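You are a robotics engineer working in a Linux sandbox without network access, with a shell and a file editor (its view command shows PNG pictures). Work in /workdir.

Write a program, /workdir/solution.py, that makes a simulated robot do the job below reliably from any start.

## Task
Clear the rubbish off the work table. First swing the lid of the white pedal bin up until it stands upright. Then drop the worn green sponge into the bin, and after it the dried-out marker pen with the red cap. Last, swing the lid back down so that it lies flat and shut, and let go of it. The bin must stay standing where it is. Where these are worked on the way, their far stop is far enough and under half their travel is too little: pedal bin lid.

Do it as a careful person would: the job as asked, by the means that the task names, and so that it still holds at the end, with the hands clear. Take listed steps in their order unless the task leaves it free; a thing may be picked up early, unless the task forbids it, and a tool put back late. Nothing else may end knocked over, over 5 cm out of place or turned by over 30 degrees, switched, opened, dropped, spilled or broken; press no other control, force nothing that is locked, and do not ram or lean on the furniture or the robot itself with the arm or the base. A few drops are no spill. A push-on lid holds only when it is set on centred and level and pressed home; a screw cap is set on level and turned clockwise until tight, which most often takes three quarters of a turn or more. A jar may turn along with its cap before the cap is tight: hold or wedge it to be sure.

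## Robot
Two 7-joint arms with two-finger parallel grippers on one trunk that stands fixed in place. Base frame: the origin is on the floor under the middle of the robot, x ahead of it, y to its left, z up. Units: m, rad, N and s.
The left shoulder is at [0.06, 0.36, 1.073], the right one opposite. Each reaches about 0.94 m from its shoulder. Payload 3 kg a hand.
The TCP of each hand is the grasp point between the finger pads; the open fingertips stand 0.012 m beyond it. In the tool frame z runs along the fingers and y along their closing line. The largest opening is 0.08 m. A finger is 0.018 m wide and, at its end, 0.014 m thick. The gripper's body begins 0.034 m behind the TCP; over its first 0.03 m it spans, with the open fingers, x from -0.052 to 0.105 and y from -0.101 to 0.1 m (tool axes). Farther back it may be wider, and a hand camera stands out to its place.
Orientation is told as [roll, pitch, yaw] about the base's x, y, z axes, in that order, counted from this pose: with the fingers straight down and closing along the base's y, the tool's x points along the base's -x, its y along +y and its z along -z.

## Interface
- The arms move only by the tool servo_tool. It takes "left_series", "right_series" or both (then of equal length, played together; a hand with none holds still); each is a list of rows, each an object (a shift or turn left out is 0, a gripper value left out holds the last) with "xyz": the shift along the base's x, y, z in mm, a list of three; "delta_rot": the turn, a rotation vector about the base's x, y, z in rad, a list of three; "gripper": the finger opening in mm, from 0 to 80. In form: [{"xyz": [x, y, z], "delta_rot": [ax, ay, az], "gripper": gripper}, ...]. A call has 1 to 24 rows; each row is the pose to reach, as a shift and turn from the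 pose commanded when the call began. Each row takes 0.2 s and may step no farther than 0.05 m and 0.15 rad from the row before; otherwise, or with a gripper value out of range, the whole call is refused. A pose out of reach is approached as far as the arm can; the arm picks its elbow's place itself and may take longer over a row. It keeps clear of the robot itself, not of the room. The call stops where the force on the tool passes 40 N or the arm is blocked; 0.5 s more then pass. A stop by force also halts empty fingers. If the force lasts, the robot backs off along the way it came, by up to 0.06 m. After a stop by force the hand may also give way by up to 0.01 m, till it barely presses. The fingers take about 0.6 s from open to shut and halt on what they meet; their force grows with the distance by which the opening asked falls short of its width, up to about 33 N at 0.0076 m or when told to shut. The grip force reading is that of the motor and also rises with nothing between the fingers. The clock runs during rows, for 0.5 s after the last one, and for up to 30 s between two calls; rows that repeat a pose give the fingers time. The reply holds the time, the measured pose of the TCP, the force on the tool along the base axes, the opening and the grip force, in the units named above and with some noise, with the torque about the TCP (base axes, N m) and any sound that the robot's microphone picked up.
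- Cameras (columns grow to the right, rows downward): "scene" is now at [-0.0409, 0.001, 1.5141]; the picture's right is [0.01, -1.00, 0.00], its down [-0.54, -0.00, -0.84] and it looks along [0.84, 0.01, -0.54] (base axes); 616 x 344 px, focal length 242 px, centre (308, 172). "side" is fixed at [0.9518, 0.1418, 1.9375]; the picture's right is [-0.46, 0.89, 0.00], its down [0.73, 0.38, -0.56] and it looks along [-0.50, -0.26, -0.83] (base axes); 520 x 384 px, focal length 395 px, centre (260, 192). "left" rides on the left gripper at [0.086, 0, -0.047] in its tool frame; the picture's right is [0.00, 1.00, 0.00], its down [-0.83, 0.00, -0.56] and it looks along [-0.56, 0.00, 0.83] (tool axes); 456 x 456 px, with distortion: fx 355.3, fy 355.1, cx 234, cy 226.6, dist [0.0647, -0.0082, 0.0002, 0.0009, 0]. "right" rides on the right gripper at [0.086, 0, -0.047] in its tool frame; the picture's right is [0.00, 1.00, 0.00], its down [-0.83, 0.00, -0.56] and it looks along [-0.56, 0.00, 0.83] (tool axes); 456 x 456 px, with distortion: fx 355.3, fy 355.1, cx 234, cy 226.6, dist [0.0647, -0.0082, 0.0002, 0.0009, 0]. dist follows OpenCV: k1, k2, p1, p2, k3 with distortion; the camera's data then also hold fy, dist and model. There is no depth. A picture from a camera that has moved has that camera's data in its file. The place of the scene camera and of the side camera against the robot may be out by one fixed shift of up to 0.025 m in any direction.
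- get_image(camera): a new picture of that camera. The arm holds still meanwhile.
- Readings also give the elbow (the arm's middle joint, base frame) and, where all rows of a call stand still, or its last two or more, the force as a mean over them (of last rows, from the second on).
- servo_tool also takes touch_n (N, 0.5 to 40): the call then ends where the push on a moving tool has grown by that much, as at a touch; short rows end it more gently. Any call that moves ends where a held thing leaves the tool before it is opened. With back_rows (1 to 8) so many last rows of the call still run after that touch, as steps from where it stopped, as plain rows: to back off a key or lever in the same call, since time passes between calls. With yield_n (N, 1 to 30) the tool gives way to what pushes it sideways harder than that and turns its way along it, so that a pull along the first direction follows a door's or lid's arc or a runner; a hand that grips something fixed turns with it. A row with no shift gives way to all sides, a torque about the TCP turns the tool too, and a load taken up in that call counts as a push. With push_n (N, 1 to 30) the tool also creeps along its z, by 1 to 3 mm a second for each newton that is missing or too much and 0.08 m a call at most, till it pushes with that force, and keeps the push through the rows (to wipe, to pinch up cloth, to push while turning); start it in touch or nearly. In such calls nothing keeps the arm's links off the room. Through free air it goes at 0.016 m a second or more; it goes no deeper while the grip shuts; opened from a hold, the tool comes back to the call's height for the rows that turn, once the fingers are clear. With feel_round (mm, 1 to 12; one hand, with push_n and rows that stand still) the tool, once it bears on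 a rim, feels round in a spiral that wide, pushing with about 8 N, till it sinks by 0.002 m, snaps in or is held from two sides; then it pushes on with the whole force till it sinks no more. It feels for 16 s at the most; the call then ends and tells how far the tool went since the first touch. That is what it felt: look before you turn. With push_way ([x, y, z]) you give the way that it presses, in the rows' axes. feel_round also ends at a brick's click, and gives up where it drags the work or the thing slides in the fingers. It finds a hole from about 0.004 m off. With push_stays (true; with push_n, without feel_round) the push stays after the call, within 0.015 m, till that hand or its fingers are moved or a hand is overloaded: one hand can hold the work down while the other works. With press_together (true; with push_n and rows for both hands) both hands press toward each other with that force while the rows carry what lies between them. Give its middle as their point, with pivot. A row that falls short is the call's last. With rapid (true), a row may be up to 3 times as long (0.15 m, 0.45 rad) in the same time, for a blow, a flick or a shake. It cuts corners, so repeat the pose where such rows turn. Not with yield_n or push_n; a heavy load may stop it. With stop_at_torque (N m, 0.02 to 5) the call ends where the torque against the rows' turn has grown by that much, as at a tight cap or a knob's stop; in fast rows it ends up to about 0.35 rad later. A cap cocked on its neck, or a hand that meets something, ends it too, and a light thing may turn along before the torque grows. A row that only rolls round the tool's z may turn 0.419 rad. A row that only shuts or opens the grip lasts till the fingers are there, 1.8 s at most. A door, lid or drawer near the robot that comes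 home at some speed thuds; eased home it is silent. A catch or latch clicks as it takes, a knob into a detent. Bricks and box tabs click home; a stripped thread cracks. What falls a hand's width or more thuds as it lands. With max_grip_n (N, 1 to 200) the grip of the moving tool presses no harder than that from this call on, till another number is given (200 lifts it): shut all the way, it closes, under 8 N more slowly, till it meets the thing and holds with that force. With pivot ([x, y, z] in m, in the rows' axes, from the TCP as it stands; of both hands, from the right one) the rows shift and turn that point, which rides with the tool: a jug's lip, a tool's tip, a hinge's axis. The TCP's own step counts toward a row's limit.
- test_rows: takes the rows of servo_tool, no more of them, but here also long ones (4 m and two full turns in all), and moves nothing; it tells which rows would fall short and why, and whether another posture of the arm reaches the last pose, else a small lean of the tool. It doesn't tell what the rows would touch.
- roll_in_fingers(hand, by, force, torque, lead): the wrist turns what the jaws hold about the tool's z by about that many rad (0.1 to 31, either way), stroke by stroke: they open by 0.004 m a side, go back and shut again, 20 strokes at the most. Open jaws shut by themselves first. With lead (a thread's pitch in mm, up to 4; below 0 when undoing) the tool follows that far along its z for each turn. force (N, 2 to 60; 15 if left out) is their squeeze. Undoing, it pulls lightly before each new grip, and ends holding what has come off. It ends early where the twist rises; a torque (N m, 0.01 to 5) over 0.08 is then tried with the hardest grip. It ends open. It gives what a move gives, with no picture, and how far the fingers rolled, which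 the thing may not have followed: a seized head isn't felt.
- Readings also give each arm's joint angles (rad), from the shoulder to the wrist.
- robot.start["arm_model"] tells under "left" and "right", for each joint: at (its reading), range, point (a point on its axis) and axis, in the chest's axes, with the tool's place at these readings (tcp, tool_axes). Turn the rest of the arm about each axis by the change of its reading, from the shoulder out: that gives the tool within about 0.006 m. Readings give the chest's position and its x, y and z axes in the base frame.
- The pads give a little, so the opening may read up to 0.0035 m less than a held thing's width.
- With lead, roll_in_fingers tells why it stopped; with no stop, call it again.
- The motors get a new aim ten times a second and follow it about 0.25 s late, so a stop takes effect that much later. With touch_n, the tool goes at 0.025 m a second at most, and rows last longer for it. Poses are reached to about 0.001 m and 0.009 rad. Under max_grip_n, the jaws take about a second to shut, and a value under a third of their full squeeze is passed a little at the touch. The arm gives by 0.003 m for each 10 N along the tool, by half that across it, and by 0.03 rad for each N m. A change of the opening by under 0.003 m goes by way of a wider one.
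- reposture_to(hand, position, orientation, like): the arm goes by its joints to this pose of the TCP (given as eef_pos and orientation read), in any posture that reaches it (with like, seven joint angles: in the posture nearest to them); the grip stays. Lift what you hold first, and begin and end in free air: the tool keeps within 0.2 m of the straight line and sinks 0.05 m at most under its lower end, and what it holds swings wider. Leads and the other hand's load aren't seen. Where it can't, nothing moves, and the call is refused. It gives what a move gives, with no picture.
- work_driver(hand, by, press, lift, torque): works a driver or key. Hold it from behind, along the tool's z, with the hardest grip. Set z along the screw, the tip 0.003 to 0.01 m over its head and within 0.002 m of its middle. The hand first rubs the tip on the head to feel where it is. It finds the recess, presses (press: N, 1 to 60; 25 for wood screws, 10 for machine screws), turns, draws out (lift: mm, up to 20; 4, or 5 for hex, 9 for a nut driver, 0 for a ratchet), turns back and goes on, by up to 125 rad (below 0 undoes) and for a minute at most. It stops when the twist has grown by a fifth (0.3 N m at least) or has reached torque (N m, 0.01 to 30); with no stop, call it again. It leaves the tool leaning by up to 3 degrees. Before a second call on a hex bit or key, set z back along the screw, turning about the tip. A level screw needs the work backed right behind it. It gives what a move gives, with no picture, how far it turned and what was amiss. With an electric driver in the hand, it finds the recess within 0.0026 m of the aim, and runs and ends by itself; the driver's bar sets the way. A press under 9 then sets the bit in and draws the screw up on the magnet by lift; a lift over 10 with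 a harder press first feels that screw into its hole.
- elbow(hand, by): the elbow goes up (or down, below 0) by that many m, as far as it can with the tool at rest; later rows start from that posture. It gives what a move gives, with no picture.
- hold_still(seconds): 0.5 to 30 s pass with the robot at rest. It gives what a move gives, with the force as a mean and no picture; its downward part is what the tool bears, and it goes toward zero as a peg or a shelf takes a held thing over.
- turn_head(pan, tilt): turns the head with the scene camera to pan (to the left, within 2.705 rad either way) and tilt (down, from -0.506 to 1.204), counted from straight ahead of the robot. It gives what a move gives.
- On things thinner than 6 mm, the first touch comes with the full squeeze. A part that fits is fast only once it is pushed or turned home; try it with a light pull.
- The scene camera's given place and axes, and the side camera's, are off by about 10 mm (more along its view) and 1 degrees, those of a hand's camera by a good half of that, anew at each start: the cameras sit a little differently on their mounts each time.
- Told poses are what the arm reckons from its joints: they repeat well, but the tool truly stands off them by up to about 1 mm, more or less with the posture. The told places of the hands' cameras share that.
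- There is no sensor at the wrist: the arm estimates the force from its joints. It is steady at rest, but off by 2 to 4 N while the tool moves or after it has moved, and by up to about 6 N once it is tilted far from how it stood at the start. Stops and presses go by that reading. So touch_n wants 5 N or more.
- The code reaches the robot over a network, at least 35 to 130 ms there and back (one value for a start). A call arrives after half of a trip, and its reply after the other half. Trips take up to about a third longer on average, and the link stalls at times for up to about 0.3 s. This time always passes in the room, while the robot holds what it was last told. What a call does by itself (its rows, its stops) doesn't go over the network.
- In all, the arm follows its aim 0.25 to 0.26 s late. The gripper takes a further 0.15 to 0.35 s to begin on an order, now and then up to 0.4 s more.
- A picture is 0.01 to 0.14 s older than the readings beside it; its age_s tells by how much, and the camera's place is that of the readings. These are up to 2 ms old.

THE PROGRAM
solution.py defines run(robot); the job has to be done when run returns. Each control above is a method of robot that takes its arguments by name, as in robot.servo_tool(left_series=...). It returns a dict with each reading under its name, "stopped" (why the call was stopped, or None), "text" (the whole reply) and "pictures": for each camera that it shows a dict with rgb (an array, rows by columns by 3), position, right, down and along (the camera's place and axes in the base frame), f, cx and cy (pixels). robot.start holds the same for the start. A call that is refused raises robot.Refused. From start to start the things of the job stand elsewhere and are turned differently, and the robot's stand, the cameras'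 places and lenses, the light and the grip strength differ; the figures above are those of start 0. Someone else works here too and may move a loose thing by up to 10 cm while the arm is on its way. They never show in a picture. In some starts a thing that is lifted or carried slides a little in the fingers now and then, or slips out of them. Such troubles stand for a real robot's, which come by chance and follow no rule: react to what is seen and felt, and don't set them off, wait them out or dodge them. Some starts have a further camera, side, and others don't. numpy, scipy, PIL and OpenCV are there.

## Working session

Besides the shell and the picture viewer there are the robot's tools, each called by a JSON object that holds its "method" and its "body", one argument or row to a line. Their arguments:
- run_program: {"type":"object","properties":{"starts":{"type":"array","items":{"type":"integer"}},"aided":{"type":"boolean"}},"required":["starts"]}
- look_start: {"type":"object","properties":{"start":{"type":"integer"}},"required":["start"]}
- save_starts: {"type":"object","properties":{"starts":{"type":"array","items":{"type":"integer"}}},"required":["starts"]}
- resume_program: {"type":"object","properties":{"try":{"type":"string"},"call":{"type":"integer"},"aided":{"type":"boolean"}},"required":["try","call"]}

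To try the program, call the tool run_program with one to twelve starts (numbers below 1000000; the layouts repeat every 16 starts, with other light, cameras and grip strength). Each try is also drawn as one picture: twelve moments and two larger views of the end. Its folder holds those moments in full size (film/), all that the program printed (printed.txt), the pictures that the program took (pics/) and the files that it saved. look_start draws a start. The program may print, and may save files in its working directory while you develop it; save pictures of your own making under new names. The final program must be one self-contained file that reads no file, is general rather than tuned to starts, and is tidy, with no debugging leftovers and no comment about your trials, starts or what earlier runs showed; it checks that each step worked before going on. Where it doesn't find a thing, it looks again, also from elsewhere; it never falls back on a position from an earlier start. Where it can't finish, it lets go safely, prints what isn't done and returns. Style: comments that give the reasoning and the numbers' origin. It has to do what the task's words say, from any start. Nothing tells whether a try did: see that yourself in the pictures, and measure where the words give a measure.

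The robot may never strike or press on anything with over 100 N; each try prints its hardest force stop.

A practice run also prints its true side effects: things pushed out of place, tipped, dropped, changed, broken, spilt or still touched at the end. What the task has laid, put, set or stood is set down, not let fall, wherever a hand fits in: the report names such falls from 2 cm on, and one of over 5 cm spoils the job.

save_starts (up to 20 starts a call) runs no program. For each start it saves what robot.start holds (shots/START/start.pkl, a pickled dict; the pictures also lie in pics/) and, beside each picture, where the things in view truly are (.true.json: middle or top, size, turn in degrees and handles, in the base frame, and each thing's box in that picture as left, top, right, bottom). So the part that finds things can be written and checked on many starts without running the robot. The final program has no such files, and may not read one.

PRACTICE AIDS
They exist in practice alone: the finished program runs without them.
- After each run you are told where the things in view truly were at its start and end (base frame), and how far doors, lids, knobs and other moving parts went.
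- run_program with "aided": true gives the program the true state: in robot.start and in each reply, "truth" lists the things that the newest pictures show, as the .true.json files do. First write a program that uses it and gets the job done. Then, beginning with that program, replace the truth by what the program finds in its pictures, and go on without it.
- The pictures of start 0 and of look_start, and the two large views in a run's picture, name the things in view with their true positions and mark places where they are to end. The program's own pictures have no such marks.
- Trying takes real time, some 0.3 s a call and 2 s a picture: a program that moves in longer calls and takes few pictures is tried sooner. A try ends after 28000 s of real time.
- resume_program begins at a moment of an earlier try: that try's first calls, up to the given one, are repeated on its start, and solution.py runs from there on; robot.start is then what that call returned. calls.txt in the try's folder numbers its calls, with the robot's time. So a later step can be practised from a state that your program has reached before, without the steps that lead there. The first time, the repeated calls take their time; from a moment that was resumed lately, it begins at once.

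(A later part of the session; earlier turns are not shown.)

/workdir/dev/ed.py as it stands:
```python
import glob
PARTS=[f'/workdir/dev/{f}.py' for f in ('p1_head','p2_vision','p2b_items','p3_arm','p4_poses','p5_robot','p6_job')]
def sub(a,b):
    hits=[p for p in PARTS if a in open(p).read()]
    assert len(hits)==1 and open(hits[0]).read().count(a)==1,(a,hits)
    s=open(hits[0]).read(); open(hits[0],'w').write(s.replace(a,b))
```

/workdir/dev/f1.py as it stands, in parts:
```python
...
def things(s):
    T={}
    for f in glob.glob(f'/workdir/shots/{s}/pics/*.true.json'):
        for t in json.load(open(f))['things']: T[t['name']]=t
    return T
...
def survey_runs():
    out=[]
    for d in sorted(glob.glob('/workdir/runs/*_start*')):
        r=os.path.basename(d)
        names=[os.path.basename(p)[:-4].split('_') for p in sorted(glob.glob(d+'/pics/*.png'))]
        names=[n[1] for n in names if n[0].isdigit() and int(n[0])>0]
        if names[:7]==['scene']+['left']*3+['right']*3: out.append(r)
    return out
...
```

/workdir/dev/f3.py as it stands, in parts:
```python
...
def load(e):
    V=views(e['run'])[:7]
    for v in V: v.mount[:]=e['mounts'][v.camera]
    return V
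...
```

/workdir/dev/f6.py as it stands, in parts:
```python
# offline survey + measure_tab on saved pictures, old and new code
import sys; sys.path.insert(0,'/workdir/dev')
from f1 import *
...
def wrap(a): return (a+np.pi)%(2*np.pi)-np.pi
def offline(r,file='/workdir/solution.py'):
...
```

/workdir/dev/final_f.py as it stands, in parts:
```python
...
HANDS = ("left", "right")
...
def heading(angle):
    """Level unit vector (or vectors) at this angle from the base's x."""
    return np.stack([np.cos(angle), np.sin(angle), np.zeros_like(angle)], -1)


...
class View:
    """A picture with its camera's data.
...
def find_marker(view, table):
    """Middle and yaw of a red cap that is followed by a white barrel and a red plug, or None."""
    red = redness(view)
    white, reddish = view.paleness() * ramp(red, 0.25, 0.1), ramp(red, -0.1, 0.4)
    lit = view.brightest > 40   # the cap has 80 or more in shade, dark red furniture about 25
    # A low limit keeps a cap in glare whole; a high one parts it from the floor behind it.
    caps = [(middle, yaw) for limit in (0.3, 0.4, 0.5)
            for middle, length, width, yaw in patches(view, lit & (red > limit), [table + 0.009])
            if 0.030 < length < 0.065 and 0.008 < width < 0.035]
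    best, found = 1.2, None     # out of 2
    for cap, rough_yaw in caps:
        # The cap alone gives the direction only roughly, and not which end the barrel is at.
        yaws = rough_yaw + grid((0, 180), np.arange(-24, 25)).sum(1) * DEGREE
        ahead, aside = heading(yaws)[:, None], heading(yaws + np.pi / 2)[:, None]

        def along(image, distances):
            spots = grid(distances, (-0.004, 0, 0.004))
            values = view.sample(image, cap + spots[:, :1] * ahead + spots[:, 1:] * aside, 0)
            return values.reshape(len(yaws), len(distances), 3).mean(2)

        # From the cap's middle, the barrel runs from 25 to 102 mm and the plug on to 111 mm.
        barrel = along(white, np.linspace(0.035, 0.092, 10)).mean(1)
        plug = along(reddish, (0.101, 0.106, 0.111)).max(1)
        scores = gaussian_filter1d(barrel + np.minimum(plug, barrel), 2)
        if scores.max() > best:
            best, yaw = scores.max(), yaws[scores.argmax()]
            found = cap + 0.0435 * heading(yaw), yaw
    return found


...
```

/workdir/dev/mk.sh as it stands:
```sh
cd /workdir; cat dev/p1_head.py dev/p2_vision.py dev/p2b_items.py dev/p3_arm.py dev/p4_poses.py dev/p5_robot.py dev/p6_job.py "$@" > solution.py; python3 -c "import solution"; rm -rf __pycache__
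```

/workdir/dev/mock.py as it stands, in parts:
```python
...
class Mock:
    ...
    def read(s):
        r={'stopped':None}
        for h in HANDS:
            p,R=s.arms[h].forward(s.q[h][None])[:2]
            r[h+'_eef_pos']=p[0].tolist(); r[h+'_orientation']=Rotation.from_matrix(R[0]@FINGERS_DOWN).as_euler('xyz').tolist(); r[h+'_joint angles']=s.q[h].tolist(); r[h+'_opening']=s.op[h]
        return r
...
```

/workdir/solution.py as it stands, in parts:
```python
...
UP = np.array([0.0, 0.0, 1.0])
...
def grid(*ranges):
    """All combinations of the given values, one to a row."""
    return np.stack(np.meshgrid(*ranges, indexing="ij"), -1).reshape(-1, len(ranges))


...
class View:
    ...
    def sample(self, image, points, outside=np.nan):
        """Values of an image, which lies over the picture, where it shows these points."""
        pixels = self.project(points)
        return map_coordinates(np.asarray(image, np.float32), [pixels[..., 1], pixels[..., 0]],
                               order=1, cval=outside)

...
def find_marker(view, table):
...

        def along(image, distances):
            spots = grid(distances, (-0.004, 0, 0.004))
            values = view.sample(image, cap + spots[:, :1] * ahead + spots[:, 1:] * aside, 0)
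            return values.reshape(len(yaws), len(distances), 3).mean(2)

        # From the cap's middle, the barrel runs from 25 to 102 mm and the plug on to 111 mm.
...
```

View /tmp/ms.png

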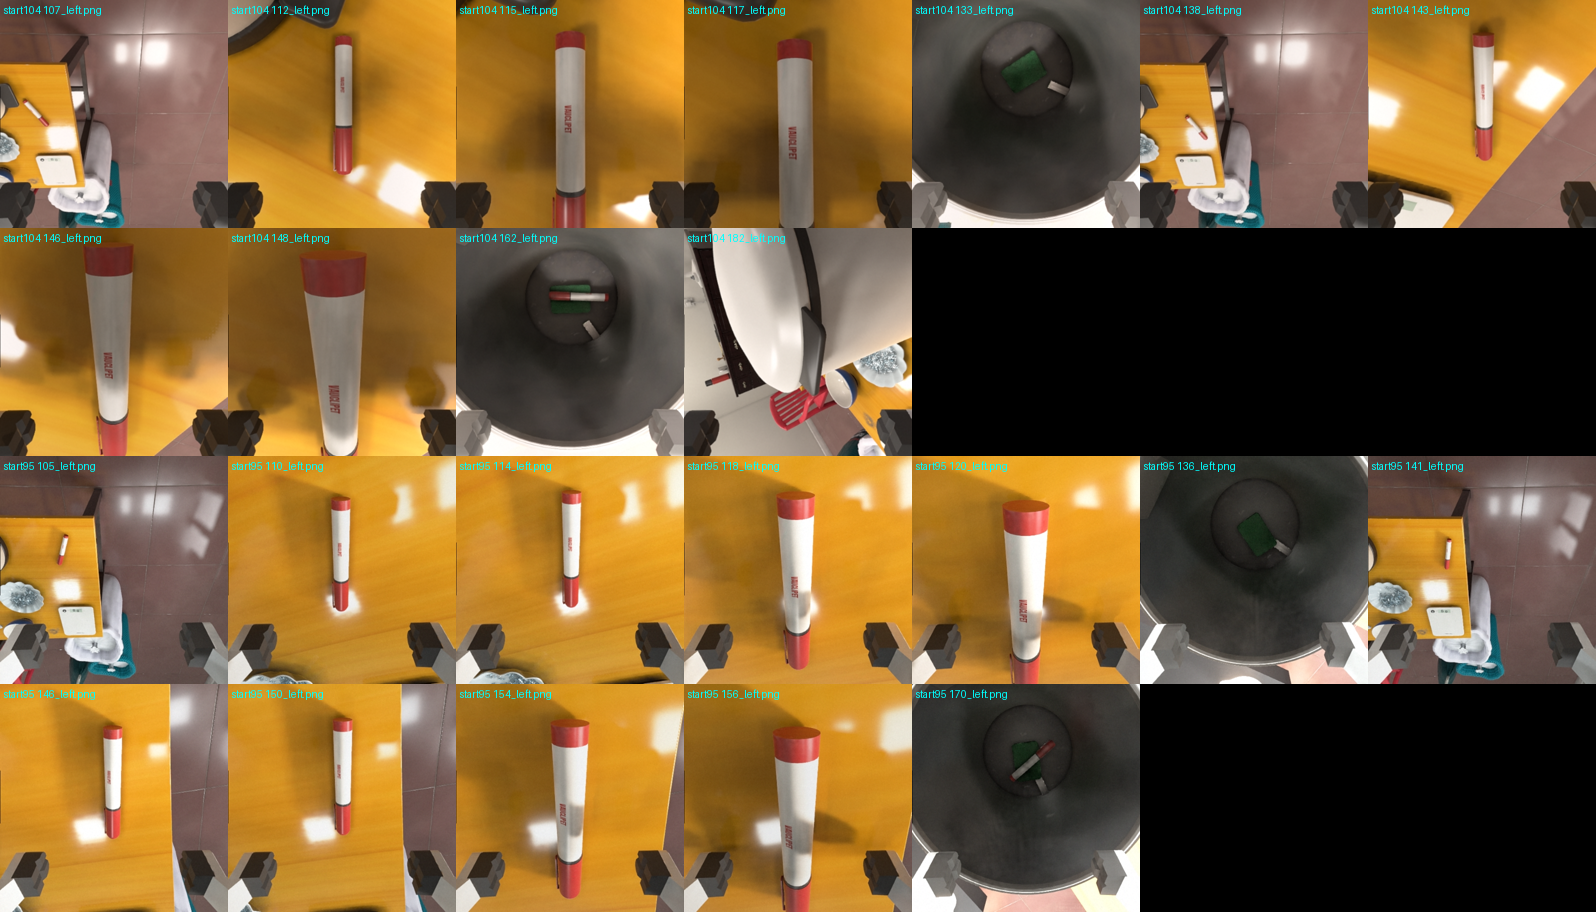

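```bash
cd /workdir && cat > dev/f14.py <<'EOF'
# compare two builds' pen finder on every saved hand picture
import sys; sys.path.insert(0,'/workdir/dev')
from f6 import *
def fit(r):
    j=offline(r); return dict(run=r,P=j.P,foot=j.bin.foot,facing=j.bin.facing,mounts=j.mounts)
A={'__name__':'__main__'}; B={'__name__':'__main__'}
exec(open('/workdir/dev/final_f.py').read(),A); exec(open('/workdir/solution.py').read(),B)
def one(o):
    out=[]
    for p in o['P']:
        c=os.path.basename(p)[4:-4]
        if c not in HANDS: continue
        v=View(c,pic(p),o['mounts'][c])
        if np.hypot(*(v.position-o['foot'])[:2])<.06 or v.axes[2,2]>-.5: continue
        out.append((o['run'],os.path.basename(p),v.position[2],A['find_marker'](v,o['foot'][2]),B['find_marker'](v,o['foot'][2])))
    return out
if __name__=='__main__':
    from multiprocessing import Pool
    O=pickle.load(open('/workdir/dev/fits.pkl','rb')); have={o['run'] for o in O}
    with Pool() as P:
        O+=P.map(fit,[r for r in survey_runs() if int(r[:3])>=38 and r not in have]); pickle.dump(O,open('/workdir/dev/fits.pkl','wb'))
        R=sum(P.map(one,O),[])
    print(len(R),'pictures; found old',sum(r[3] is not None for r in R),'new',sum(r[4] is not None for r in R))
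    for r,n,z,a,b in R:
        if (a is None)!=(b is None) or (a is not None and (np.linalg.norm(a[0]-b[0])>.002 or abs(np.sin(a[1]-b[1]))>.03)):
            t=things(int(r.split('start')[1])%16)['marker pen']
            print(r,n,'z%.2f'%z,*[None if x is None else '%s %.0f'%(x[0][:2].round(3),np.degrees(x[1])%180) for x in (a,b)],'start truth',t['centre'][:2],t['yaw']%180)
EOF
python3 - <<'EOF'
import sys; sys.path.insert(0,'/workdir/dev')
from ed import *
sub('''            if 0.030 < length < 0.065 and 0.008 < width < 0.035]''','''            if 0.030 < length < 0.075 and 0.008 < width < 0.035]''')
sub('''the plug on to 111 mm.
''','''the plug on to 111 mm.
        # A slanting view along the pen draws both cap and plug out by up to 15 mm.
''')
sub('''along(reddish, (0.101, 0.106, 0.111)).max(1)''','''along(reddish, np.linspace(0.101, 0.126, 6)).max(1)''')
EOF
sh dev/mk.sh; time OMP_NUM_THREADS=1 OPENBLAS_NUM_THREADS=1 python3 dev/f14.py
```

```text
1035 pictures; found old 482 new 496
019_start16 024_left.png z1.22 [0.598 0.185] 31 [0.521 0.147] 17 start truth [0.595, 0.188] 33.0
022_start32 024_left.png z1.22 [0.594 0.187] 33 [0.518 0.146] 20 start truth [0.595, 0.188] 33.0
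022_start37 130_left.png z0.74 None [0.658 0.145] 137 start truth [0.642, 0.143] 138.0
022_start42 113_left.png z0.74 None [0.675 0.232] 123 start truth [0.685, 0.219] 126.0
031_start46 039_right.png z1.21 [0.475 0.237] 52 [0.475 0.239] 54 start truth [0.471, 0.232] 54.0
031_start53 024_left.png z1.23 [0.643 0.141] 145 [0.643 0.142] 147 start truth [0.642, 0.143] 138.0
034_start66 115_left.png z0.78 None [0.627 0.35 ] 165 start truth [0.615, 0.352] 165.0
034_start68 116_left.png z0.78 [0.512 0.147] 107 [0.511 0.146] 105 start truth [0.509, 0.155] 108.0
034_start69 126_left.png z0.76 None [0.585 0.165] 141 start truth [0.642, 0.143] 138.0
034_start73 115_left.png z0.78 None [0.696 0.288] 94 start truth [0.696, 0.293] 94.0
035_start76 145_left.png z0.78 [0.682 0.253] 130 [0.684 0.252] 131 start truth [0.675, 0.256] 130.0
035_start77 040_right.png z1.21 [0.555 0.146] 170 [0.556 0.149] 175 start truth [0.558, 0.151] 173.0
035_start88 133_left.png z0.76 None [0.698 0.071] 22 start truth [0.658, 0.106] 28.0
035_start88 136_left.png z0.74 None [0.697 0.07 ] 23 start truth [0.658, 0.106] 28.0
038_start82 118_left.png z0.78 None [0.627 0.35 ] 166 start truth [0.615, 0.352] 165.0
038_start85 024_left.png z1.23 None [0.642 0.147] 149 start truth [0.642, 0.143] 138.0
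038_start85 118_left.png z0.84 None [0.721 0.125] 134 start truth [0.642, 0.143] 138.0
038_start85 128_left.png z0.84 [0.722 0.124] 135 [0.72  0.124] 134 start truth [0.642, 0.143] 138.0
038_start85 132_left.png z0.84 [0.722 0.124] 135 [0.721 0.124] 133 start truth [0.642, 0.143] 138.0
038_start85 136_left.png z0.76 None [0.723 0.12 ] 135 start truth [0.642, 0.143] 138.0
039_start104 146_left.png z0.78 None [0.738 0.18 ] 27 start truth [0.658, 0.106] 28.0
039_start90 126_left.png z0.76 None [0.703 0.199] 128 start truth [0.685, 0.219] 126.0
039_start90 128_left.png z0.74 None [0.677 0.233] 127 start truth [0.685, 0.219] 126.0
039_start92 114_left.png z0.78 [0.683 0.25 ] 129 [0.686 0.25 ] 132 start truth [0.675, 0.256] 130.0
real	2m57.587s
user	4m35.662s
sys	0m45.616s
```

```bash
cd /workdir && python3 - <<'EOF'
import sys; sys.path.insert(0,'/workdir/dev')
from ed import *
sub('''        # A slanting view along the pen draws both cap and plug out by up to 15 mm.
''','''        # The plug is sought near its top, as the barrel hides the rest in a slanting view.
''')
sub('''along(reddish, np.linspace(0.101, 0.126, 6)).max(1)''','''along(reddish, (0.101, 0.106, 0.111), rise=0.006).max(1)''')
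sub('''        def along(image, distances):
            spots = grid(distances, (-0.004, 0, 0.004))
            values = view.sample(image, cap + spots[:, :1] * ahead + spots[:, 1:] * aside, 0)
            return values.reshape(len(yaws), len(distances), 3).mean(2)
''','''        def along(image, distances, rise=0.0):
            spots = grid(distances, (-0.004, 0, 0.004))
            points = cap + rise * UP + spots[:, :1] * ahead + spots[:, 1:] * aside
            return view.sample(image, points, 0).reshape(len(yaws), len(distances), 3).mean(2)
''')
EOF
sh dev/mk.sh; awk 'length>100' solution.py; time OMP_NUM_THREADS=1 OPENBLAS_NUM_THREADS=1 python3 dev/f14.py
```

```text
1035 pictures; found old 482 new 484
019_start16 073_left.png z1.32 [0.595 0.185] 33 [0.595 0.187] 35 start truth [0.595, 0.188] 33.0
019_start16 103_left.png z1.32 [0.595 0.185] 32 [0.595 0.187] 35 start truth [0.595, 0.188] 33.0
019_start23 024_left.png z1.22 [0.553 0.129] 103 [0.55  0.129] 103 start truth [0.558, 0.131] 104.0
019_start26 045_right.png z1.23 [0.685 0.217] 125 [0.683 0.216] 127 start truth [0.685, 0.219] 126.0
019_start28 021_left.png z1.23 [0.675 0.255] 130 [0.674 0.254] 132 start truth [0.675, 0.256] 130.0
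019_start28 045_right.png z1.23 [0.675 0.256] 130 [0.673 0.255] 132 start truth [0.675, 0.256] 130.0
022_start32 040_right.png z1.22 [0.594 0.185] 31 None start truth [0.595, 0.188] 33.0
022_start33 021_left.png z1.22 [0.582 0.278] 146 [0.58  0.277] 146 start truth [0.584, 0.28] 146.0
022_start33 025_left.png z1.22 [0.581 0.275] 146 [0.58  0.274] 144 start truth [0.584, 0.28] 146.0
022_start33 040_right.png z1.22 [0.584 0.275] 146 None start truth [0.584, 0.28] 146.0
022_start34 021_left.png z1.20 [0.617 0.352] 165 [0.617 0.352] 166 start truth [0.615, 0.352] 165.0
022_start34 026_left.png z1.20 [0.609 0.352] 167 [0.609 0.351] 169 start truth [0.615, 0.352] 165.0
022_start34 045_right.png z1.20 [0.617 0.351] 166 [0.616 0.35 ] 168 start truth [0.615, 0.352] 165.0
022_start35 026_left.png z1.22 [0.525 0.243] 8 [0.525 0.242] 6 start truth [0.526, 0.246] 9.0
022_start35 040_right.png z1.22 [0.526 0.242] 10 [0.527 0.242] 6 start truth [0.526, 0.246] 9.0
022_start35 105_left.png z1.32 [0.524 0.245] 8 [0.526 0.246] 9 start truth [0.526, 0.246] 9.0
022_start36 024_left.png z1.22 [0.507 0.155] 108 [0.506 0.156] 110 start truth [0.509, 0.155] 108.0
022_start36 039_right.png z1.22 [0.51  0.157] 107 [0.509 0.157] 109 start truth [0.509, 0.155] 108.0
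022_start37 025_left.png z1.21 [0.633 0.139] 131 [0.631 0.137] 128 start truth [0.642, 0.143] 138.0
022_start37 130_left.png z0.74 None [0.655 0.148] 139 start truth [0.642, 0.143] 138.0
022_start38 074_left.png z1.32 [0.757 0.217] 15 [0.757 0.219] 17 start truth [0.757, 0.217] 16.0
022_start38 104_left.png z1.32 [0.757 0.217] 15 [0.757 0.219] 17 start truth [0.757, 0.217] 16.0
022_start39 025_left.png z1.23 [0.553 0.132] 104 [0.553 0.132] 102 start truth [0.558, 0.131] 104.0
022_start39 040_right.png z1.23 [0.555 0.133] 104 [0.552 0.132] 103 start truth [0.558, 0.131] 104.0
022_start39 075_left.png z1.32 [0.559 0.131] 106 [0.559 0.13 ] 103 start truth [0.558, 0.131] 104.0
022_start40 073_left.png z1.32 [0.653 0.109] 27 [0.652 0.111] 25 start truth [0.658, 0.106] 28.0
022_start40 104_left.png z1.32 [0.653 0.109] 27 [0.652 0.111] 24 start truth [0.658, 0.106] 28.0
022_start40 137_left.png z1.32 [0.727 0.195] 28 [0.727 0.196] 26 start truth [0.658, 0.106] 28.0
022_start41 075_left.png z1.32 [0.695 0.293] 93 [0.692 0.291] 91 start truth [0.696, 0.293] 94.0
022_start41 104_left.png z1.32 [0.694 0.294] 94 [0.692 0.291] 92 start truth [0.696, 0.293] 94.0
022_start42 111_left.png z0.84 [0.691 0.212] 126 None start truth [0.685, 0.219] 126.0
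022_start42 113_left.png z0.74 None [0.677 0.233] 126 start truth [0.685, 0.219] 126.0
022_start43 024_left.png z1.21 [0.523 0.208] 1 [0.522 0.208] 179 start truth [0.524, 0.214] 1.0
022_start43 039_right.png z1.21 [0.436 0.198] 14 [0.436 0.197] 16 start truth [0.524, 0.214] 1.0
022_start43 043_right.png z1.21 [0.521 0.209] 3 [0.522 0.211] 0 start truth [0.524, 0.214] 1.0
022_start43 074_left.png z1.32 [0.523 0.212] 3 [0.524 0.215] 1 start truth [0.524, 0.214] 1.0
022_start43 105_left.png z1.32 [0.523 0.212] 3 [0.523 0.215] 2 start truth [0.524, 0.214] 1.0
023_start39 044_right.png z1.23 [0.557 0.133] 104 [0.555 0.132] 102 start truth [0.558, 0.131] 104.0
023_start39 075_left.png z1.32 [0.558 0.131] 105 [0.558 0.131] 103 start truth [0.558, 0.131] 104.0
031_start44 021_left.png z1.21 [0.675 0.255] 130 [0.674 0.254] 132 start truth [0.675, 0.256] 130.0
031_start44 045_right.png z1.21 [0.676 0.258] 130 [0.675 0.257] 132 start truth [0.675, 0.256] 130.0
031_start44 117_left.png z0.78 [0.685 0.25 ] 131 [0.682 0.251] 130 start truth [0.675, 0.256] 130.0
031_start45 026_left.png z1.24 [0.558 0.144] 173 [0.558 0.146] 171 start truth [0.558, 0.151] 173.0
031_start46 073_left.png z1.32 [0.469 0.233] 54 [0.469 0.233] 52 start truth [0.471, 0.232] 54.0
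031_start47 025_left.png z1.24 [0.58  0.218] 160 [0.579 0.215] 162 start truth [0.584, 0.22] 159.0
031_start47 040_right.png z1.24 [0.58  0.214] 159 [0.58  0.211] 162 start truth [0.584, 0.22] 159.0
031_start50 021_left.png z1.20 [0.615 0.352] 165 [0.616 0.351] 167 start truth [0.615, 0.352] 165.0
031_start50 046_right.png z1.20 [0.615 0.349] 166 [0.615 0.347] 167 start truth [0.615, 0.352] 165.0
031_start52 026_left.png z1.23 [0.504 0.155] 108 [0.504 0.153] 111 start truth [0.509, 0.155] 108.0
031_start52 041_right.png z1.23 [0.506 0.158] 107 [0.505 0.157] 109 start truth [0.509, 0.155] 108.0
031_start53 020_left.png z1.23 [0.642 0.141] 138 [0.642 0.14 ] 136 start truth [0.642, 0.143] 138.0
031_start53 024_left.png z1.23 [0.643 0.141] 145 [0.645 0.144] 150 start truth [0.642, 0.143] 138.0
031_start56 074_left.png z1.32 [0.653 0.112] 28 [0.65  0.113] 25 start truth [0.658, 0.106] 28.0
031_start56 106_left.png z1.32 [0.652 0.112] 28 [0.651 0.113] 26 start truth [0.658, 0.106] 28.0
032_start10 113_left.png z0.86 [0.691 0.214] 128 [0.689 0.214] 126 start truth [0.685, 0.219] 126.0
032_start2 045_right.png z1.21 [0.612 0.351] 166 [0.612 0.35 ] 168 start truth [0.615, 0.352] 165.0
033_start10 044_right.png z1.22 [0.686 0.22 ] 126 [0.685 0.219] 128 start truth [0.685, 0.219] 126.0
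033_start13 073_left.png z1.32 [0.561 0.152] 173 [0.561 0.151] 176 start truth [0.558, 0.151] 173.0
033_start13 076_left.png z1.32 [0.56  0.152] 172 [0.561 0.151] 176 start truth [0.558, 0.151] 173.0
033_start13 122_left.png z1.32 [0.563 0.043] 0 [0.562 0.041] 3 start truth [0.558, 0.151] 173.0
033_start13 124_left.png z1.32 [0.563 0.043] 0 [0.562 0.041] 3 start truth [0.558, 0.151] 173.0
033_start2 021_left.png z1.21 [0.616 0.351] 165 [0.616 0.349] 167 start truth [0.615, 0.352] 165.0
033_start2 045_right.png z1.21 [0.615 0.351] 165 [0.615 0.35 ] 167 start truth [0.615, 0.352] 165.0
034_start64 112_left.png z0.80 [0.598 0.187] 33 None start truth [0.595, 0.188] 33.0
034_start65 046_right.png z1.22 [0.581 0.279] 148 [0.582 0.279] 144 start truth [0.584, 0.28] 146.0
034_start66 046_right.png z1.23 [0.615 0.351] 166 [0.614 0.35 ] 168 start truth [0.615, 0.352] 165.0
034_start67 024_left.png z1.24 [0.524 0.242] 9 [0.524 0.24 ] 7 start truth [0.526, 0.246] 9.0
034_start67 039_right.png z1.24 [0.523 0.246] 8 [0.523 0.244] 7 start truth [0.526, 0.246] 9.0
034_start68 024_left.png z1.23 [0.509 0.155] 107 [0.508 0.155] 110 start truth [0.509, 0.155] 108.0
034_start69 025_left.png z1.21 [0.646 0.151] 157 [0.643 0.149] 153 start truth [0.642, 0.143] 138.0
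034_start69 126_left.png z0.76 None [0.584 0.166] 141 start truth [0.642, 0.143] 138.0
034_start70 021_left.png z1.22 [0.756 0.212] 18 [0.758 0.215] 15 start truth [0.757, 0.217] 16.0
034_start70 076_left.png z1.32 [0.751 0.215] 14 [0.751 0.217] 16 start truth [0.757, 0.217] 16.0
034_start70 107_left.png z1.32 [0.751 0.215] 14 [0.751 0.217] 16 start truth [0.757, 0.217] 16.0
034_start71 025_left.png z1.23 [0.556 0.134] 104 [0.555 0.133] 101 start truth [0.558, 0.131] 104.0
034_start71 040_right.png z1.23 [0.553 0.133] 105 [0.554 0.133] 102 start truth [0.558, 0.131] 104.0
034_start71 044_right.png z1.23 [0.555 0.133] 104 [0.554 0.133] 102 start truth [0.558, 0.131] 104.0
034_start71 075_left.png z1.32 [0.555 0.136] 103 [0.554 0.133] 103 start truth [0.558, 0.131] 104.0
034_start72 074_left.png z1.32 [0.657 0.112] 28 [0.656 0.114] 25 start truth [0.658, 0.106] 28.0
034_start72 110_left.png z1.32 [0.657 0.111] 28 [0.656 0.113] 25 start truth [0.658, 0.106] 28.0
034_start72 120_left.png z1.32 [0.655 0.113] 28 [0.654 0.114] 26 start truth [0.658, 0.106] 28.0
034_start72 130_left.png z1.32 [0.652 0.116] 27 [0.652 0.118] 25 start truth [0.658, 0.106] 28.0
034_start72 144_left.png z1.32 [0.655 0.112] 28 [0.655 0.114] 26 start truth [0.658, 0.106] 28.0
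034_start72 154_left.png z1.32 [0.655 0.113] 28 [0.655 0.115] 26 start truth [0.658, 0.106] 28.0
034_start73 074_left.png z1.32 [0.693 0.295] 93 [0.691 0.293] 91 start truth [0.696, 0.293] 94.0
034_start73 108_left.png z1.32 [0.693 0.295] 94 [0.691 0.294] 91 start truth [0.696, 0.293] 94.0
034_start73 115_left.png z0.78 None [0.695 0.289] 94 start truth [0.696, 0.293] 94.0
034_start74 021_left.png z1.22 [0.685 0.219] 126 [0.685 0.218] 128 start truth [0.685, 0.219] 126.0
034_start75 025_left.png z1.21 [0.523 0.212] 0 [0.523 0.21 ] 177 start truth [0.524, 0.214] 1.0
034_start75 044_right.png z1.21 [0.525 0.215] 0 [0.525 0.213] 179 start truth [0.524, 0.214] 1.0
034_start75 073_left.png z1.32 [0.524 0.212] 0 [0.523 0.213] 2 start truth [0.524, 0.214] 1.0
035_start72 073_left.png z1.32 [0.656 0.112] 28 [0.657 0.113] 25 start truth [0.658, 0.106] 28.0
035_start72 106_left.png z1.32 [0.656 0.111] 27 [0.655 0.112] 25 start truth [0.658, 0.106] 28.0
035_start72 111_left.png z0.89 [0.661 0.107] 28 [0.663 0.106] 25 start truth [0.658, 0.106] 28.0
035_start72 114_left.png z0.81 None [0.66  0.107] 28 start truth [0.658, 0.106] 28.0
035_start72 116_left.png z0.79 [0.654 0.104] 29 None start truth [0.658, 0.106] 28.0
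035_start76 020_left.png z1.20 [0.677 0.256] 130 [0.675 0.255] 132 start truth [0.675, 0.256] 130.0
035_start76 044_right.png z1.19 [0.676 0.255] 130 [0.675 0.254] 132 start truth [0.675, 0.256] 130.0
035_start77 026_left.png z1.21 [0.557 0.146] 174 [0.556 0.147] 171 start truth [0.558, 0.151] 173.0
035_start77 104_left.png z1.32 [0.557 0.151] 173 [0.555 0.152] 173 start truth [0.558, 0.151] 173.0
035_start78 107_left.png z1.32 [0.468 0.232] 54 [0.467 0.232] 52 start truth [0.471, 0.232] 54.0
035_start78 119_left.png z0.78 [0.477 0.241] 54 None start truth [0.471, 0.232] 54.0
035_start79 025_left.png z1.24 [0.583 0.219] 160 [0.582 0.219] 161 start truth [0.584, 0.22] 159.0
035_start79 040_right.png z1.24 [0.586 0.221] 158 [0.586 0.22 ] 161 start truth [0.584, 0.22] 159.0
035_start88 074_left.png z1.32 [0.653 0.11 ] 28 [0.652 0.111] 26 start truth [0.658, 0.106] 28.0
035_start88 107_left.png z1.32 [0.653 0.11 ] 28 [0.652 0.111] 26 start truth [0.658, 0.106] 28.0
035_start88 133_left.png z0.76 None [0.698 0.071] 22 start truth [0.658, 0.106] 28.0
035_start88 136_left.png z0.74 None [0.699 0.07 ] 23 start truth [0.658, 0.106] 28.0
038_start80 025_left.png z1.22 [0.6   0.184] 35 [0.599 0.186] 32 start truth [0.595, 0.188] 33.0
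038_start80 107_left.png z1.32 [0.593 0.187] 32 [0.593 0.188] 34 start truth [0.595, 0.188] 33.0
038_start81 022_left.png z1.22 [0.584 0.28 ] 146 [0.583 0.278] 144 start truth [0.584, 0.28] 146.0
038_start81 026_left.png z1.22 [0.584 0.279] 145 [0.583 0.278] 143 start truth [0.584, 0.28] 146.0
038_start82 020_left.png z1.20 [0.616 0.352] 165 [0.617 0.35 ] 166 start truth [0.615, 0.352] 165.0
038_start82 024_left.png z1.20 [0.613 0.348] 165 [0.612 0.347] 167 start truth [0.615, 0.352] 165.0
038_start83 024_left.png z1.21 [0.525 0.241] 10 [0.526 0.241] 6 start truth [0.526, 0.246] 9.0
038_start83 039_right.png z1.21 [0.525 0.241] 10 [0.525 0.241] 6 start truth [0.526, 0.246] 9.0
038_start83 044_right.png z1.21 [0.524 0.243] 10 [0.525 0.243] 7 start truth [0.526, 0.246] 9.0
038_start83 106_left.png z1.32 [0.527 0.243] 10 [0.528 0.245] 10 start truth [0.526, 0.246] 9.0
038_start84 025_left.png z1.21 [0.507 0.154] 107 [0.507 0.153] 110 start truth [0.509, 0.155] 108.0
038_start84 040_right.png z1.21 [0.508 0.156] 107 [0.509 0.153] 108 start truth [0.509, 0.155] 108.0
038_start85 118_left.png z0.84 None [0.722 0.125] 135 start truth [0.642, 0.143] 138.0
038_start85 123_left.png z1.32 [0.72  0.128] 134 [0.721 0.126] 133 start truth [0.642, 0.143] 138.0
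038_start85 136_left.png z0.76 None [0.724 0.12 ] 136 start truth [0.642, 0.143] 138.0
038_start86 076_left.png z1.32 [0.753 0.215] 18 [0.752 0.217] 20 start truth [0.757, 0.217] 16.0
038_start86 108_left.png z1.32 [0.753 0.215] 18 [0.752 0.217] 20 start truth [0.757, 0.217] 16.0
038_start86 113_left.png z0.86 [0.759 0.216] 15 [0.759 0.213] 18 start truth [0.757, 0.217] 16.0
038_start87 024_left.png z1.20 [0.554 0.13 ] 104 [0.552 0.129] 102 start truth [0.558, 0.131] 104.0
038_start87 075_left.png z1.32 [0.556 0.132] 105 [0.556 0.131] 103 start truth [0.558, 0.131] 104.0
039_start104 074_left.png z1.32 [0.658 0.107] 27 [0.658 0.108] 25 start truth [0.658, 0.106] 28.0
039_start104 107_left.png z1.32 [0.658 0.107] 27 [0.658 0.108] 25 start truth [0.658, 0.106] 28.0
039_start104 138_left.png z1.32 [0.731 0.178] 27 [0.73  0.179] 25 start truth [0.658, 0.106] 28.0
039_start89 074_left.png z1.32 [0.693 0.295] 95 [0.691 0.294] 92 start truth [0.696, 0.293] 94.0
039_start89 105_left.png z1.32 [0.693 0.295] 94 [0.691 0.294] 91 start truth [0.696, 0.293] 94.0
039_start90 021_left.png z1.22 [0.685 0.219] 126 [0.687 0.219] 130 start truth [0.685, 0.219] 126.0
039_start90 045_right.png z1.22 [0.683 0.219] 126 [0.682 0.219] 128 start truth [0.685, 0.219] 126.0
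039_start90 118_left.png z0.86 [0.692 0.214] 128 [0.69  0.213] 126 start truth [0.685, 0.219] 126.0
039_start91 026_left.png z1.21 [0.524 0.209] 0 [0.523 0.207] 178 start truth [0.524, 0.214] 1.0
039_start91 076_left.png z1.32 [0.523 0.21 ] 3 [0.524 0.214] 2 start truth [0.524, 0.214] 1.0
039_start91 109_left.png z1.32 [0.522 0.21 ] 3 [0.523 0.214] 2 start truth [0.524, 0.214] 1.0
039_start92 044_right.png z1.21 [0.676 0.256] 130 [0.675 0.255] 132 start truth [0.675, 0.256] 130.0
039_start93 022_left.png z1.24 [0.556 0.149] 175 [0.557 0.151] 173 start truth [0.558, 0.151] 173.0
039_start93 026_left.png z1.24 [0.557 0.148] 174 [0.556 0.149] 172 start truth [0.558, 0.151] 173.0
039_start93 046_right.png z1.24 [0.557 0.147] 175 [0.556 0.148] 173 start truth [0.558, 0.151] 173.0
039_start93 104_left.png z1.32 [0.557 0.148] 175 [0.559 0.151] 174 start truth [0.558, 0.151] 173.0
039_start94 040_right.png z1.20 [0.473 0.231] 51 [0.473 0.233] 54 start truth [0.471, 0.232] 54.0
039_start94 118_left.png z0.78 [0.477 0.241] 50 None start truth [0.471, 0.232] 54.0
039_start95 025_left.png z1.23 [0.58  0.216] 159 [0.579 0.215] 161 start truth [0.584, 0.22] 159.0
039_start95 039_right.png z1.23 [0.584 0.22 ] 159 [0.583 0.219] 161 start truth [0.584, 0.22] 159.0
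039_start95 156_left.png z0.76 [0.604 0.286] 171 [0.602 0.284] 168 start truth [0.584, 0.22] 159.0
real	2m25.291s
user	3m40.897s
sys	0m41.782s
```

```bash
cd /workdir && python3 - <<'EOF'
import sys; sys.path.insert(0,'/workdir/dev')
from ed import *
sub('''        def along(image, distances, rise=0.0):
            spots = grid(distances, (-0.004, 0, 0.004))
            points = cap + rise * UP + spots[:, :1] * ahead + spots[:, 1:] * aside
            return view.sample(image, points, 0).reshape(len(yaws), len(distances), 3).mean(2)
''','''        def along(image, start, distances):
            spots = grid(distances, (-0.004, 0, 0.004))
            values = view.sample(image, start + spots[:, :1] * ahead + spots[:, 1:] * aside, 0)
            return values.reshape(len(yaws), len(distances), 3).mean(2)
''')
sub('''        # The plug is sought near its top, as the barrel hides the rest in a slanting view.
        barrel = along(white, np.linspace(0.035, 0.092, 10)).mean(1)
        plug = along(reddish, (0.101, 0.106, 0.111), rise=0.006).max(1)
''','''        barrel = along(white, cap, np.linspace(0.035, 0.092, 10)).mean(1)
        # Seen from the cap's end, the barrel's skin, 9 mm off its axis, hides a stretch more.
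        sight = cap + 0.106 * ahead - view.position
        slant = np.sum(sight * ahead, 2) / np.linalg.norm(np.cross(sight, ahead), axis=2)
        hidden = 0.009 * np.maximum(slant, 0)[..., None] * ahead
        plug = along(reddish, cap + hidden, (0.101, 0.106, 0.111)).max(1)
''')
s=open('dev/f14.py').read()
a=s.index('    for r,n,z,a,b in R:')
s=s[:a]+'''    Er=[]
    for r,n,z,a,b in R:
        t=things(int(r.split('start')[1])%16)['marker pen']
        if (a is None)!=(b is None) or (a is not None and (np.linalg.norm(a[0]-b[0])>.005 or abs(np.sin(a[1]-b[1]))>.07)):
            if z>.82: print(r,n,'z%.2f'%z,*[None if x is None else '%s %.0f'%(x[0][:2].round(3),np.degrees(x[1])%180) for x in (a,b)],'start truth',t['centre'][:2],t['yaw']%180)
        elif a is not None and z>.82 and np.hypot(*(a[0]-t['centre'])[:2])<.015:
            Er.append([z]+[f for x in (a,b) for f in (1000*np.hypot(*(x[0]-t['centre'])[:2]),abs(np.degrees(wrap(2*(x[1]-np.radians(t['yaw'])))/2)))])
    Er=np.array(Er)
    for m in (Er[:,0]<1,Er[:,0]>1): print(m.sum(),'mean (mm, deg) old/new',Er[m,1:].mean(0).round(2),'max',Er[m,1:].max(0).round(1))
'''
open('dev/f14.py','w').write(s)
EOF
sh dev/mk.sh; awk 'length>100' solution.py; time OMP_NUM_THREADS=1 OPENBLAS_NUM_THREADS=1 python3 dev/f14.py
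```

```text
1035 pictures; found old 482 new 480
022_start32 040_right.png z1.22 [0.594 0.185] 31 None start truth [0.595, 0.188] 33.0
038_start85 118_left.png z0.84 None [0.722 0.126] 134 start truth [0.642, 0.143] 138.0
79 mean (mm, deg) old/new [4.27 0.59 4.21 0.56] max [14.8  1.9 13.6  1.9]
333 mean (mm, deg) old/new [3.04 0.77 3.04 0.72] max [11.8 19.2 11.8 17. ]
real	2m25.178s
user	3m35.779s
sys	0m43.850s
```

```bash
cd /workdir && cat > dev/f15.py <<'EOF'
import sys; sys.path.insert(0,'/workdir/dev')
from f6 import *
def mod(f,extra=lambda s:s):
    s=extra(open(f).read()).replace('best, found = 1.2, None','best, found = 0, None').replace('''            found = cap + 0.0435 * heading(yaw), yaw
''','''            found = cap + 0.0435 * heading(yaw), yaw, best
'''); G={'__name__':'__main__'}; exec(s,G); return G['find_marker']
Fs=[mod('/workdir/dev/final_f.py'),mod('/workdir/solution.py'),mod('/workdir/solution.py',lambda s:s.replace('cap + hidden, (0.101, 0.106, 0.111)','cap + hidden, np.linspace(0.099, 0.111, 5)'))]
def one(o):
    out=[]
    for p in o['P']:
        c=os.path.basename(p)[4:-4]
        if c not in HANDS: continue
        v=View(c,pic(p),o['mounts'][c])
        if np.hypot(*(v.position-o['foot'])[:2])<.06 or v.axes[2,2]>-.5 or v.position[2]<.82: continue
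        out.append((o['run'],os.path.basename(p),v.position[2],[f(v,o['foot'][2]) for f in Fs]))
    return out
if __name__=='__main__':
    from multiprocessing import Pool
    O=pickle.load(open('/workdir/dev/fits.pkl','rb'))
    with Pool() as P: R=sum(P.map(one,O),[])
    S=np.array([[0 if f is None else f[2] for f in r[3]] for r in R]); z=np.array([r[2] for r in R])
    for name,m in (('close',z<1),('lookout',(z>1)&(z<1.28)),('home',z>1.28)):
        for k in range(3): print(name,k,np.histogram(S[m,k],[0,.6,.9,1.1,1.2,1.3,1.5,1.7,2.1])[0])
    for r,s in zip(R,S):
        if ((s>1.05)&(s<1.35)).any(): print(r[0],r[1],'z%.2f'%r[2],s.round(2),r[3][2][0][:2].round(3),things(int(r[0].split('start')[1])%16)['marker pen']['centre'][:2])
EOF
time OMP_NUM_THREADS=1 OPENBLAS_NUM_THREADS=1 python3 dev/f15.py
```

```text
close 0 [79  1  3  4  2  3  2 91]
close 1 [80  0  5  1  0  1  8 90]
close 2 [80  0  2  3  1  0  4 95]
lookout 0 [183   4   8  10  12   4  21 154]
lookout 1 [183   4   9  10  11   5  19 155]
lookout 2 [183   4   9  10  11   4  11 164]
home 0 [74  0  0  0  0  6 52 98]
home 1 [74  0  0  0  0  3 55 98]
home 2 [ 74   0   0   0   0   3  48 105]
019_start16 039_right.png z1.22 [1.27 1.21 1.21] [0.596 0.184] [0.595, 0.188]
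022_start32 040_right.png z1.22 [1.2  1.15 1.2 ] [0.602 0.163] [0.595, 0.188]
022_start33 040_right.png z1.22 [1.2 1.2 1.2] [0.584 0.275] [0.584, 0.28]
022_start37 025_left.png z1.21 [1.27 1.27 1.27] [0.633 0.139] [0.642, 0.143]
022_start38 025_left.png z1.23 [1.08 1.08 1.08] [0.757 0.197] [0.757, 0.217]
022_start41 026_left.png z1.23 [1.2 1.2 1.2] [0.695 0.296] [0.696, 0.293]
031_start45 041_right.png z1.24 [1.19 1.19 1.19] [0.558 0.143] [0.558, 0.151]
031_start53 024_left.png z1.23 [1.23 1.23 1.23] [0.643 0.141] [0.642, 0.143]
031_start53 110_left.png z0.84 [1.29 1.72 1.71] [0.643 0.142] [0.642, 0.143]
032_start13 040_right.png z1.23 [1.14 1.15 1.15] [0.556 0.15 ] [0.558, 0.151]
033_start13 039_right.png z1.23 [1.13 1.12 1.13] [0.555 0.149] [0.558, 0.151]
034_start64 015_left.png z1.21 [1.14 1.14 1.13] [0.592 0.185] [0.595, 0.188]
034_start64 039_right.png z1.21 [1.16 1.15 1.15] [0.595 0.185] [0.595, 0.188]
034_start65 026_left.png z1.22 [1.16 1.17 1.18] [0.578 0.275] [0.584, 0.28]
034_start65 041_right.png z1.22 [1.14 1.15 1.15] [0.585 0.29 ] [0.584, 0.28]
034_start69 025_left.png z1.21 [1.26 1.25 1.26] [0.645 0.153] [0.642, 0.143]
034_start72 115_left.png z0.88 [1.09 1.09 1.1 ] [0.659 0.108] [0.658, 0.106]
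034_start72 125_left.png z0.88 [1.1 1.1 1.1] [0.659 0.107] [0.658, 0.106]
034_start72 134_left.png z0.88 [1.13 1.1  1.21] [0.66  0.107] [0.658, 0.106]
034_start72 139_left.png z0.89 [1.09 1.09 1.1 ] [0.659 0.107] [0.658, 0.106]
034_start72 148_left.png z0.88 [1.11 1.11 1.11] [0.66  0.108] [0.658, 0.106]
034_start72 158_left.png z0.89 [1.1  1.1  1.11] [0.659 0.108] [0.658, 0.106]
034_start75 040_right.png z1.21 [1.24 1.22 1.23] [0.524 0.214] [0.524, 0.214]
035_start77 040_right.png z1.21 [1.27 1.26 1.26] [0.556 0.146] [0.558, 0.151]
038_start80 040_right.png z1.22 [1.14 1.14 1.14] [0.602 0.163] [0.595, 0.188]
038_start81 041_right.png z1.22 [1.09 1.1  1.1 ] [0.582 0.277] [0.584, 0.28]
038_start82 043_right.png z1.20 [1.35 1.35 1.39] [0.618 0.352] [0.615, 0.352]
038_start85 024_left.png z1.23 [1.18 1.18 1.18] [0.64  0.144] [0.642, 0.143]
038_start85 109_left.png z0.84 [1.27 1.72 1.71] [0.643 0.14 ] [0.642, 0.143]
038_start85 118_left.png z0.84 [1.17 1.69 1.69] [0.721 0.125] [0.642, 0.143]
039_start89 025_left.png z1.21 [1.22 1.21 1.22] [0.681 0.377] [0.696, 0.293]
039_start91 041_right.png z1.21 [1.2  1.22 1.22] [0.523 0.215] [0.524, 0.214]
039_start93 041_right.png z1.24 [1.1 1.1 1.1] [0.555 0.144] [0.558, 0.151]
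039_start95 020_left.png z1.23 [1.21 1.21 1.23] [0.581 0.215] [0.584, 0.22]
real	2m47.240s
user	4m9.373s
sys	0m51.201s
```

```bash
cd /workdir && python3 - <<'EOF'
import sys; sys.path.insert(0,'/workdir/dev')
from ed import *
sub('cap + hidden, (0.101, 0.106, 0.111)','cap + hidden, np.linspace(0.099, 0.111, 5)')
EOF
sh dev/mk.sh; awk 'length>100' solution.py; cp solution.py dev/final_g.py; sed -n '/^def find_marker/,/^def still_lies/p' solution.py; python3 -m pyflakes solution.py 2>&1 | head; md5sum solution.py
```

```text
def find_marker(view, table):
    """Middle and yaw of a red cap that is followed by a white barrel and a red plug, or None."""
    red = redness(view)
    white, reddish = view.paleness() * ramp(red, 0.25, 0.1), ramp(red, -0.1, 0.4)
    lit = view.brightest > 40   # the cap has 80 or more in shade, dark red furniture about 25
    # A low limit keeps a cap in glare whole; a high one parts it from the floor behind it.
    caps = [(middle, yaw) for limit in (0.3, 0.4, 0.5)
            for middle, length, width, yaw in patches(view, lit & (red > limit), [table + 0.009])
            if 0.030 < length < 0.075 and 0.008 < width < 0.035]
    best, found = 1.2, None     # out of 2
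    for cap, rough_yaw in caps:
        # The cap alone gives the direction only roughly, and not which end the barrel is at.
        yaws = rough_yaw + grid((0, 180), np.arange(-24, 25)).sum(1) * DEGREE
        ahead, aside = heading(yaws)[:, None], heading(yaws + np.pi / 2)[:, None]

        def along(image, start, distances):
            spots = grid(distances, (-0.004, 0, 0.004))
            values = view.sample(image, start + spots[:, :1] * ahead + spots[:, 1:] * aside, 0)
            return values.reshape(len(yaws), len(distances), 3).mean(2)

        # From the cap's middle, the barrel runs from 25 to 102 mm and the plug on to 111 mm.
        barrel = along(white, cap, np.linspace(0.035, 0.092, 10)).mean(1)
        # Seen from the cap's end, the barrel's skin, 9 mm off its axis, hides a stretch more.
        sight = cap + 0.106 * ahead - view.position
        slant = np.sum(sight * ahead, 2) / np.linalg.norm(np.cross(sight, ahead), axis=2)
        hidden = 0.009 * np.maximum(slant, 0)[..., None] * ahead
        plug = along(reddish, cap + hidden, np.linspace(0.099, 0.111, 5)).max(1)
        scores = gaussian_filter1d(barrel + np.minimum(plug, barrel), 2)
        if scores.max() > best:
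            best, yaw = scores.max(), yaws[scores.argmax()]
            found = cap + 0.0435 * heading(yaw), yaw
    return found


def still_lies(item, earlier, view):
python3.13: No module named pyflakes
2ae72e8ef0ba0db008c82f1e10ba5535  solution.py
```

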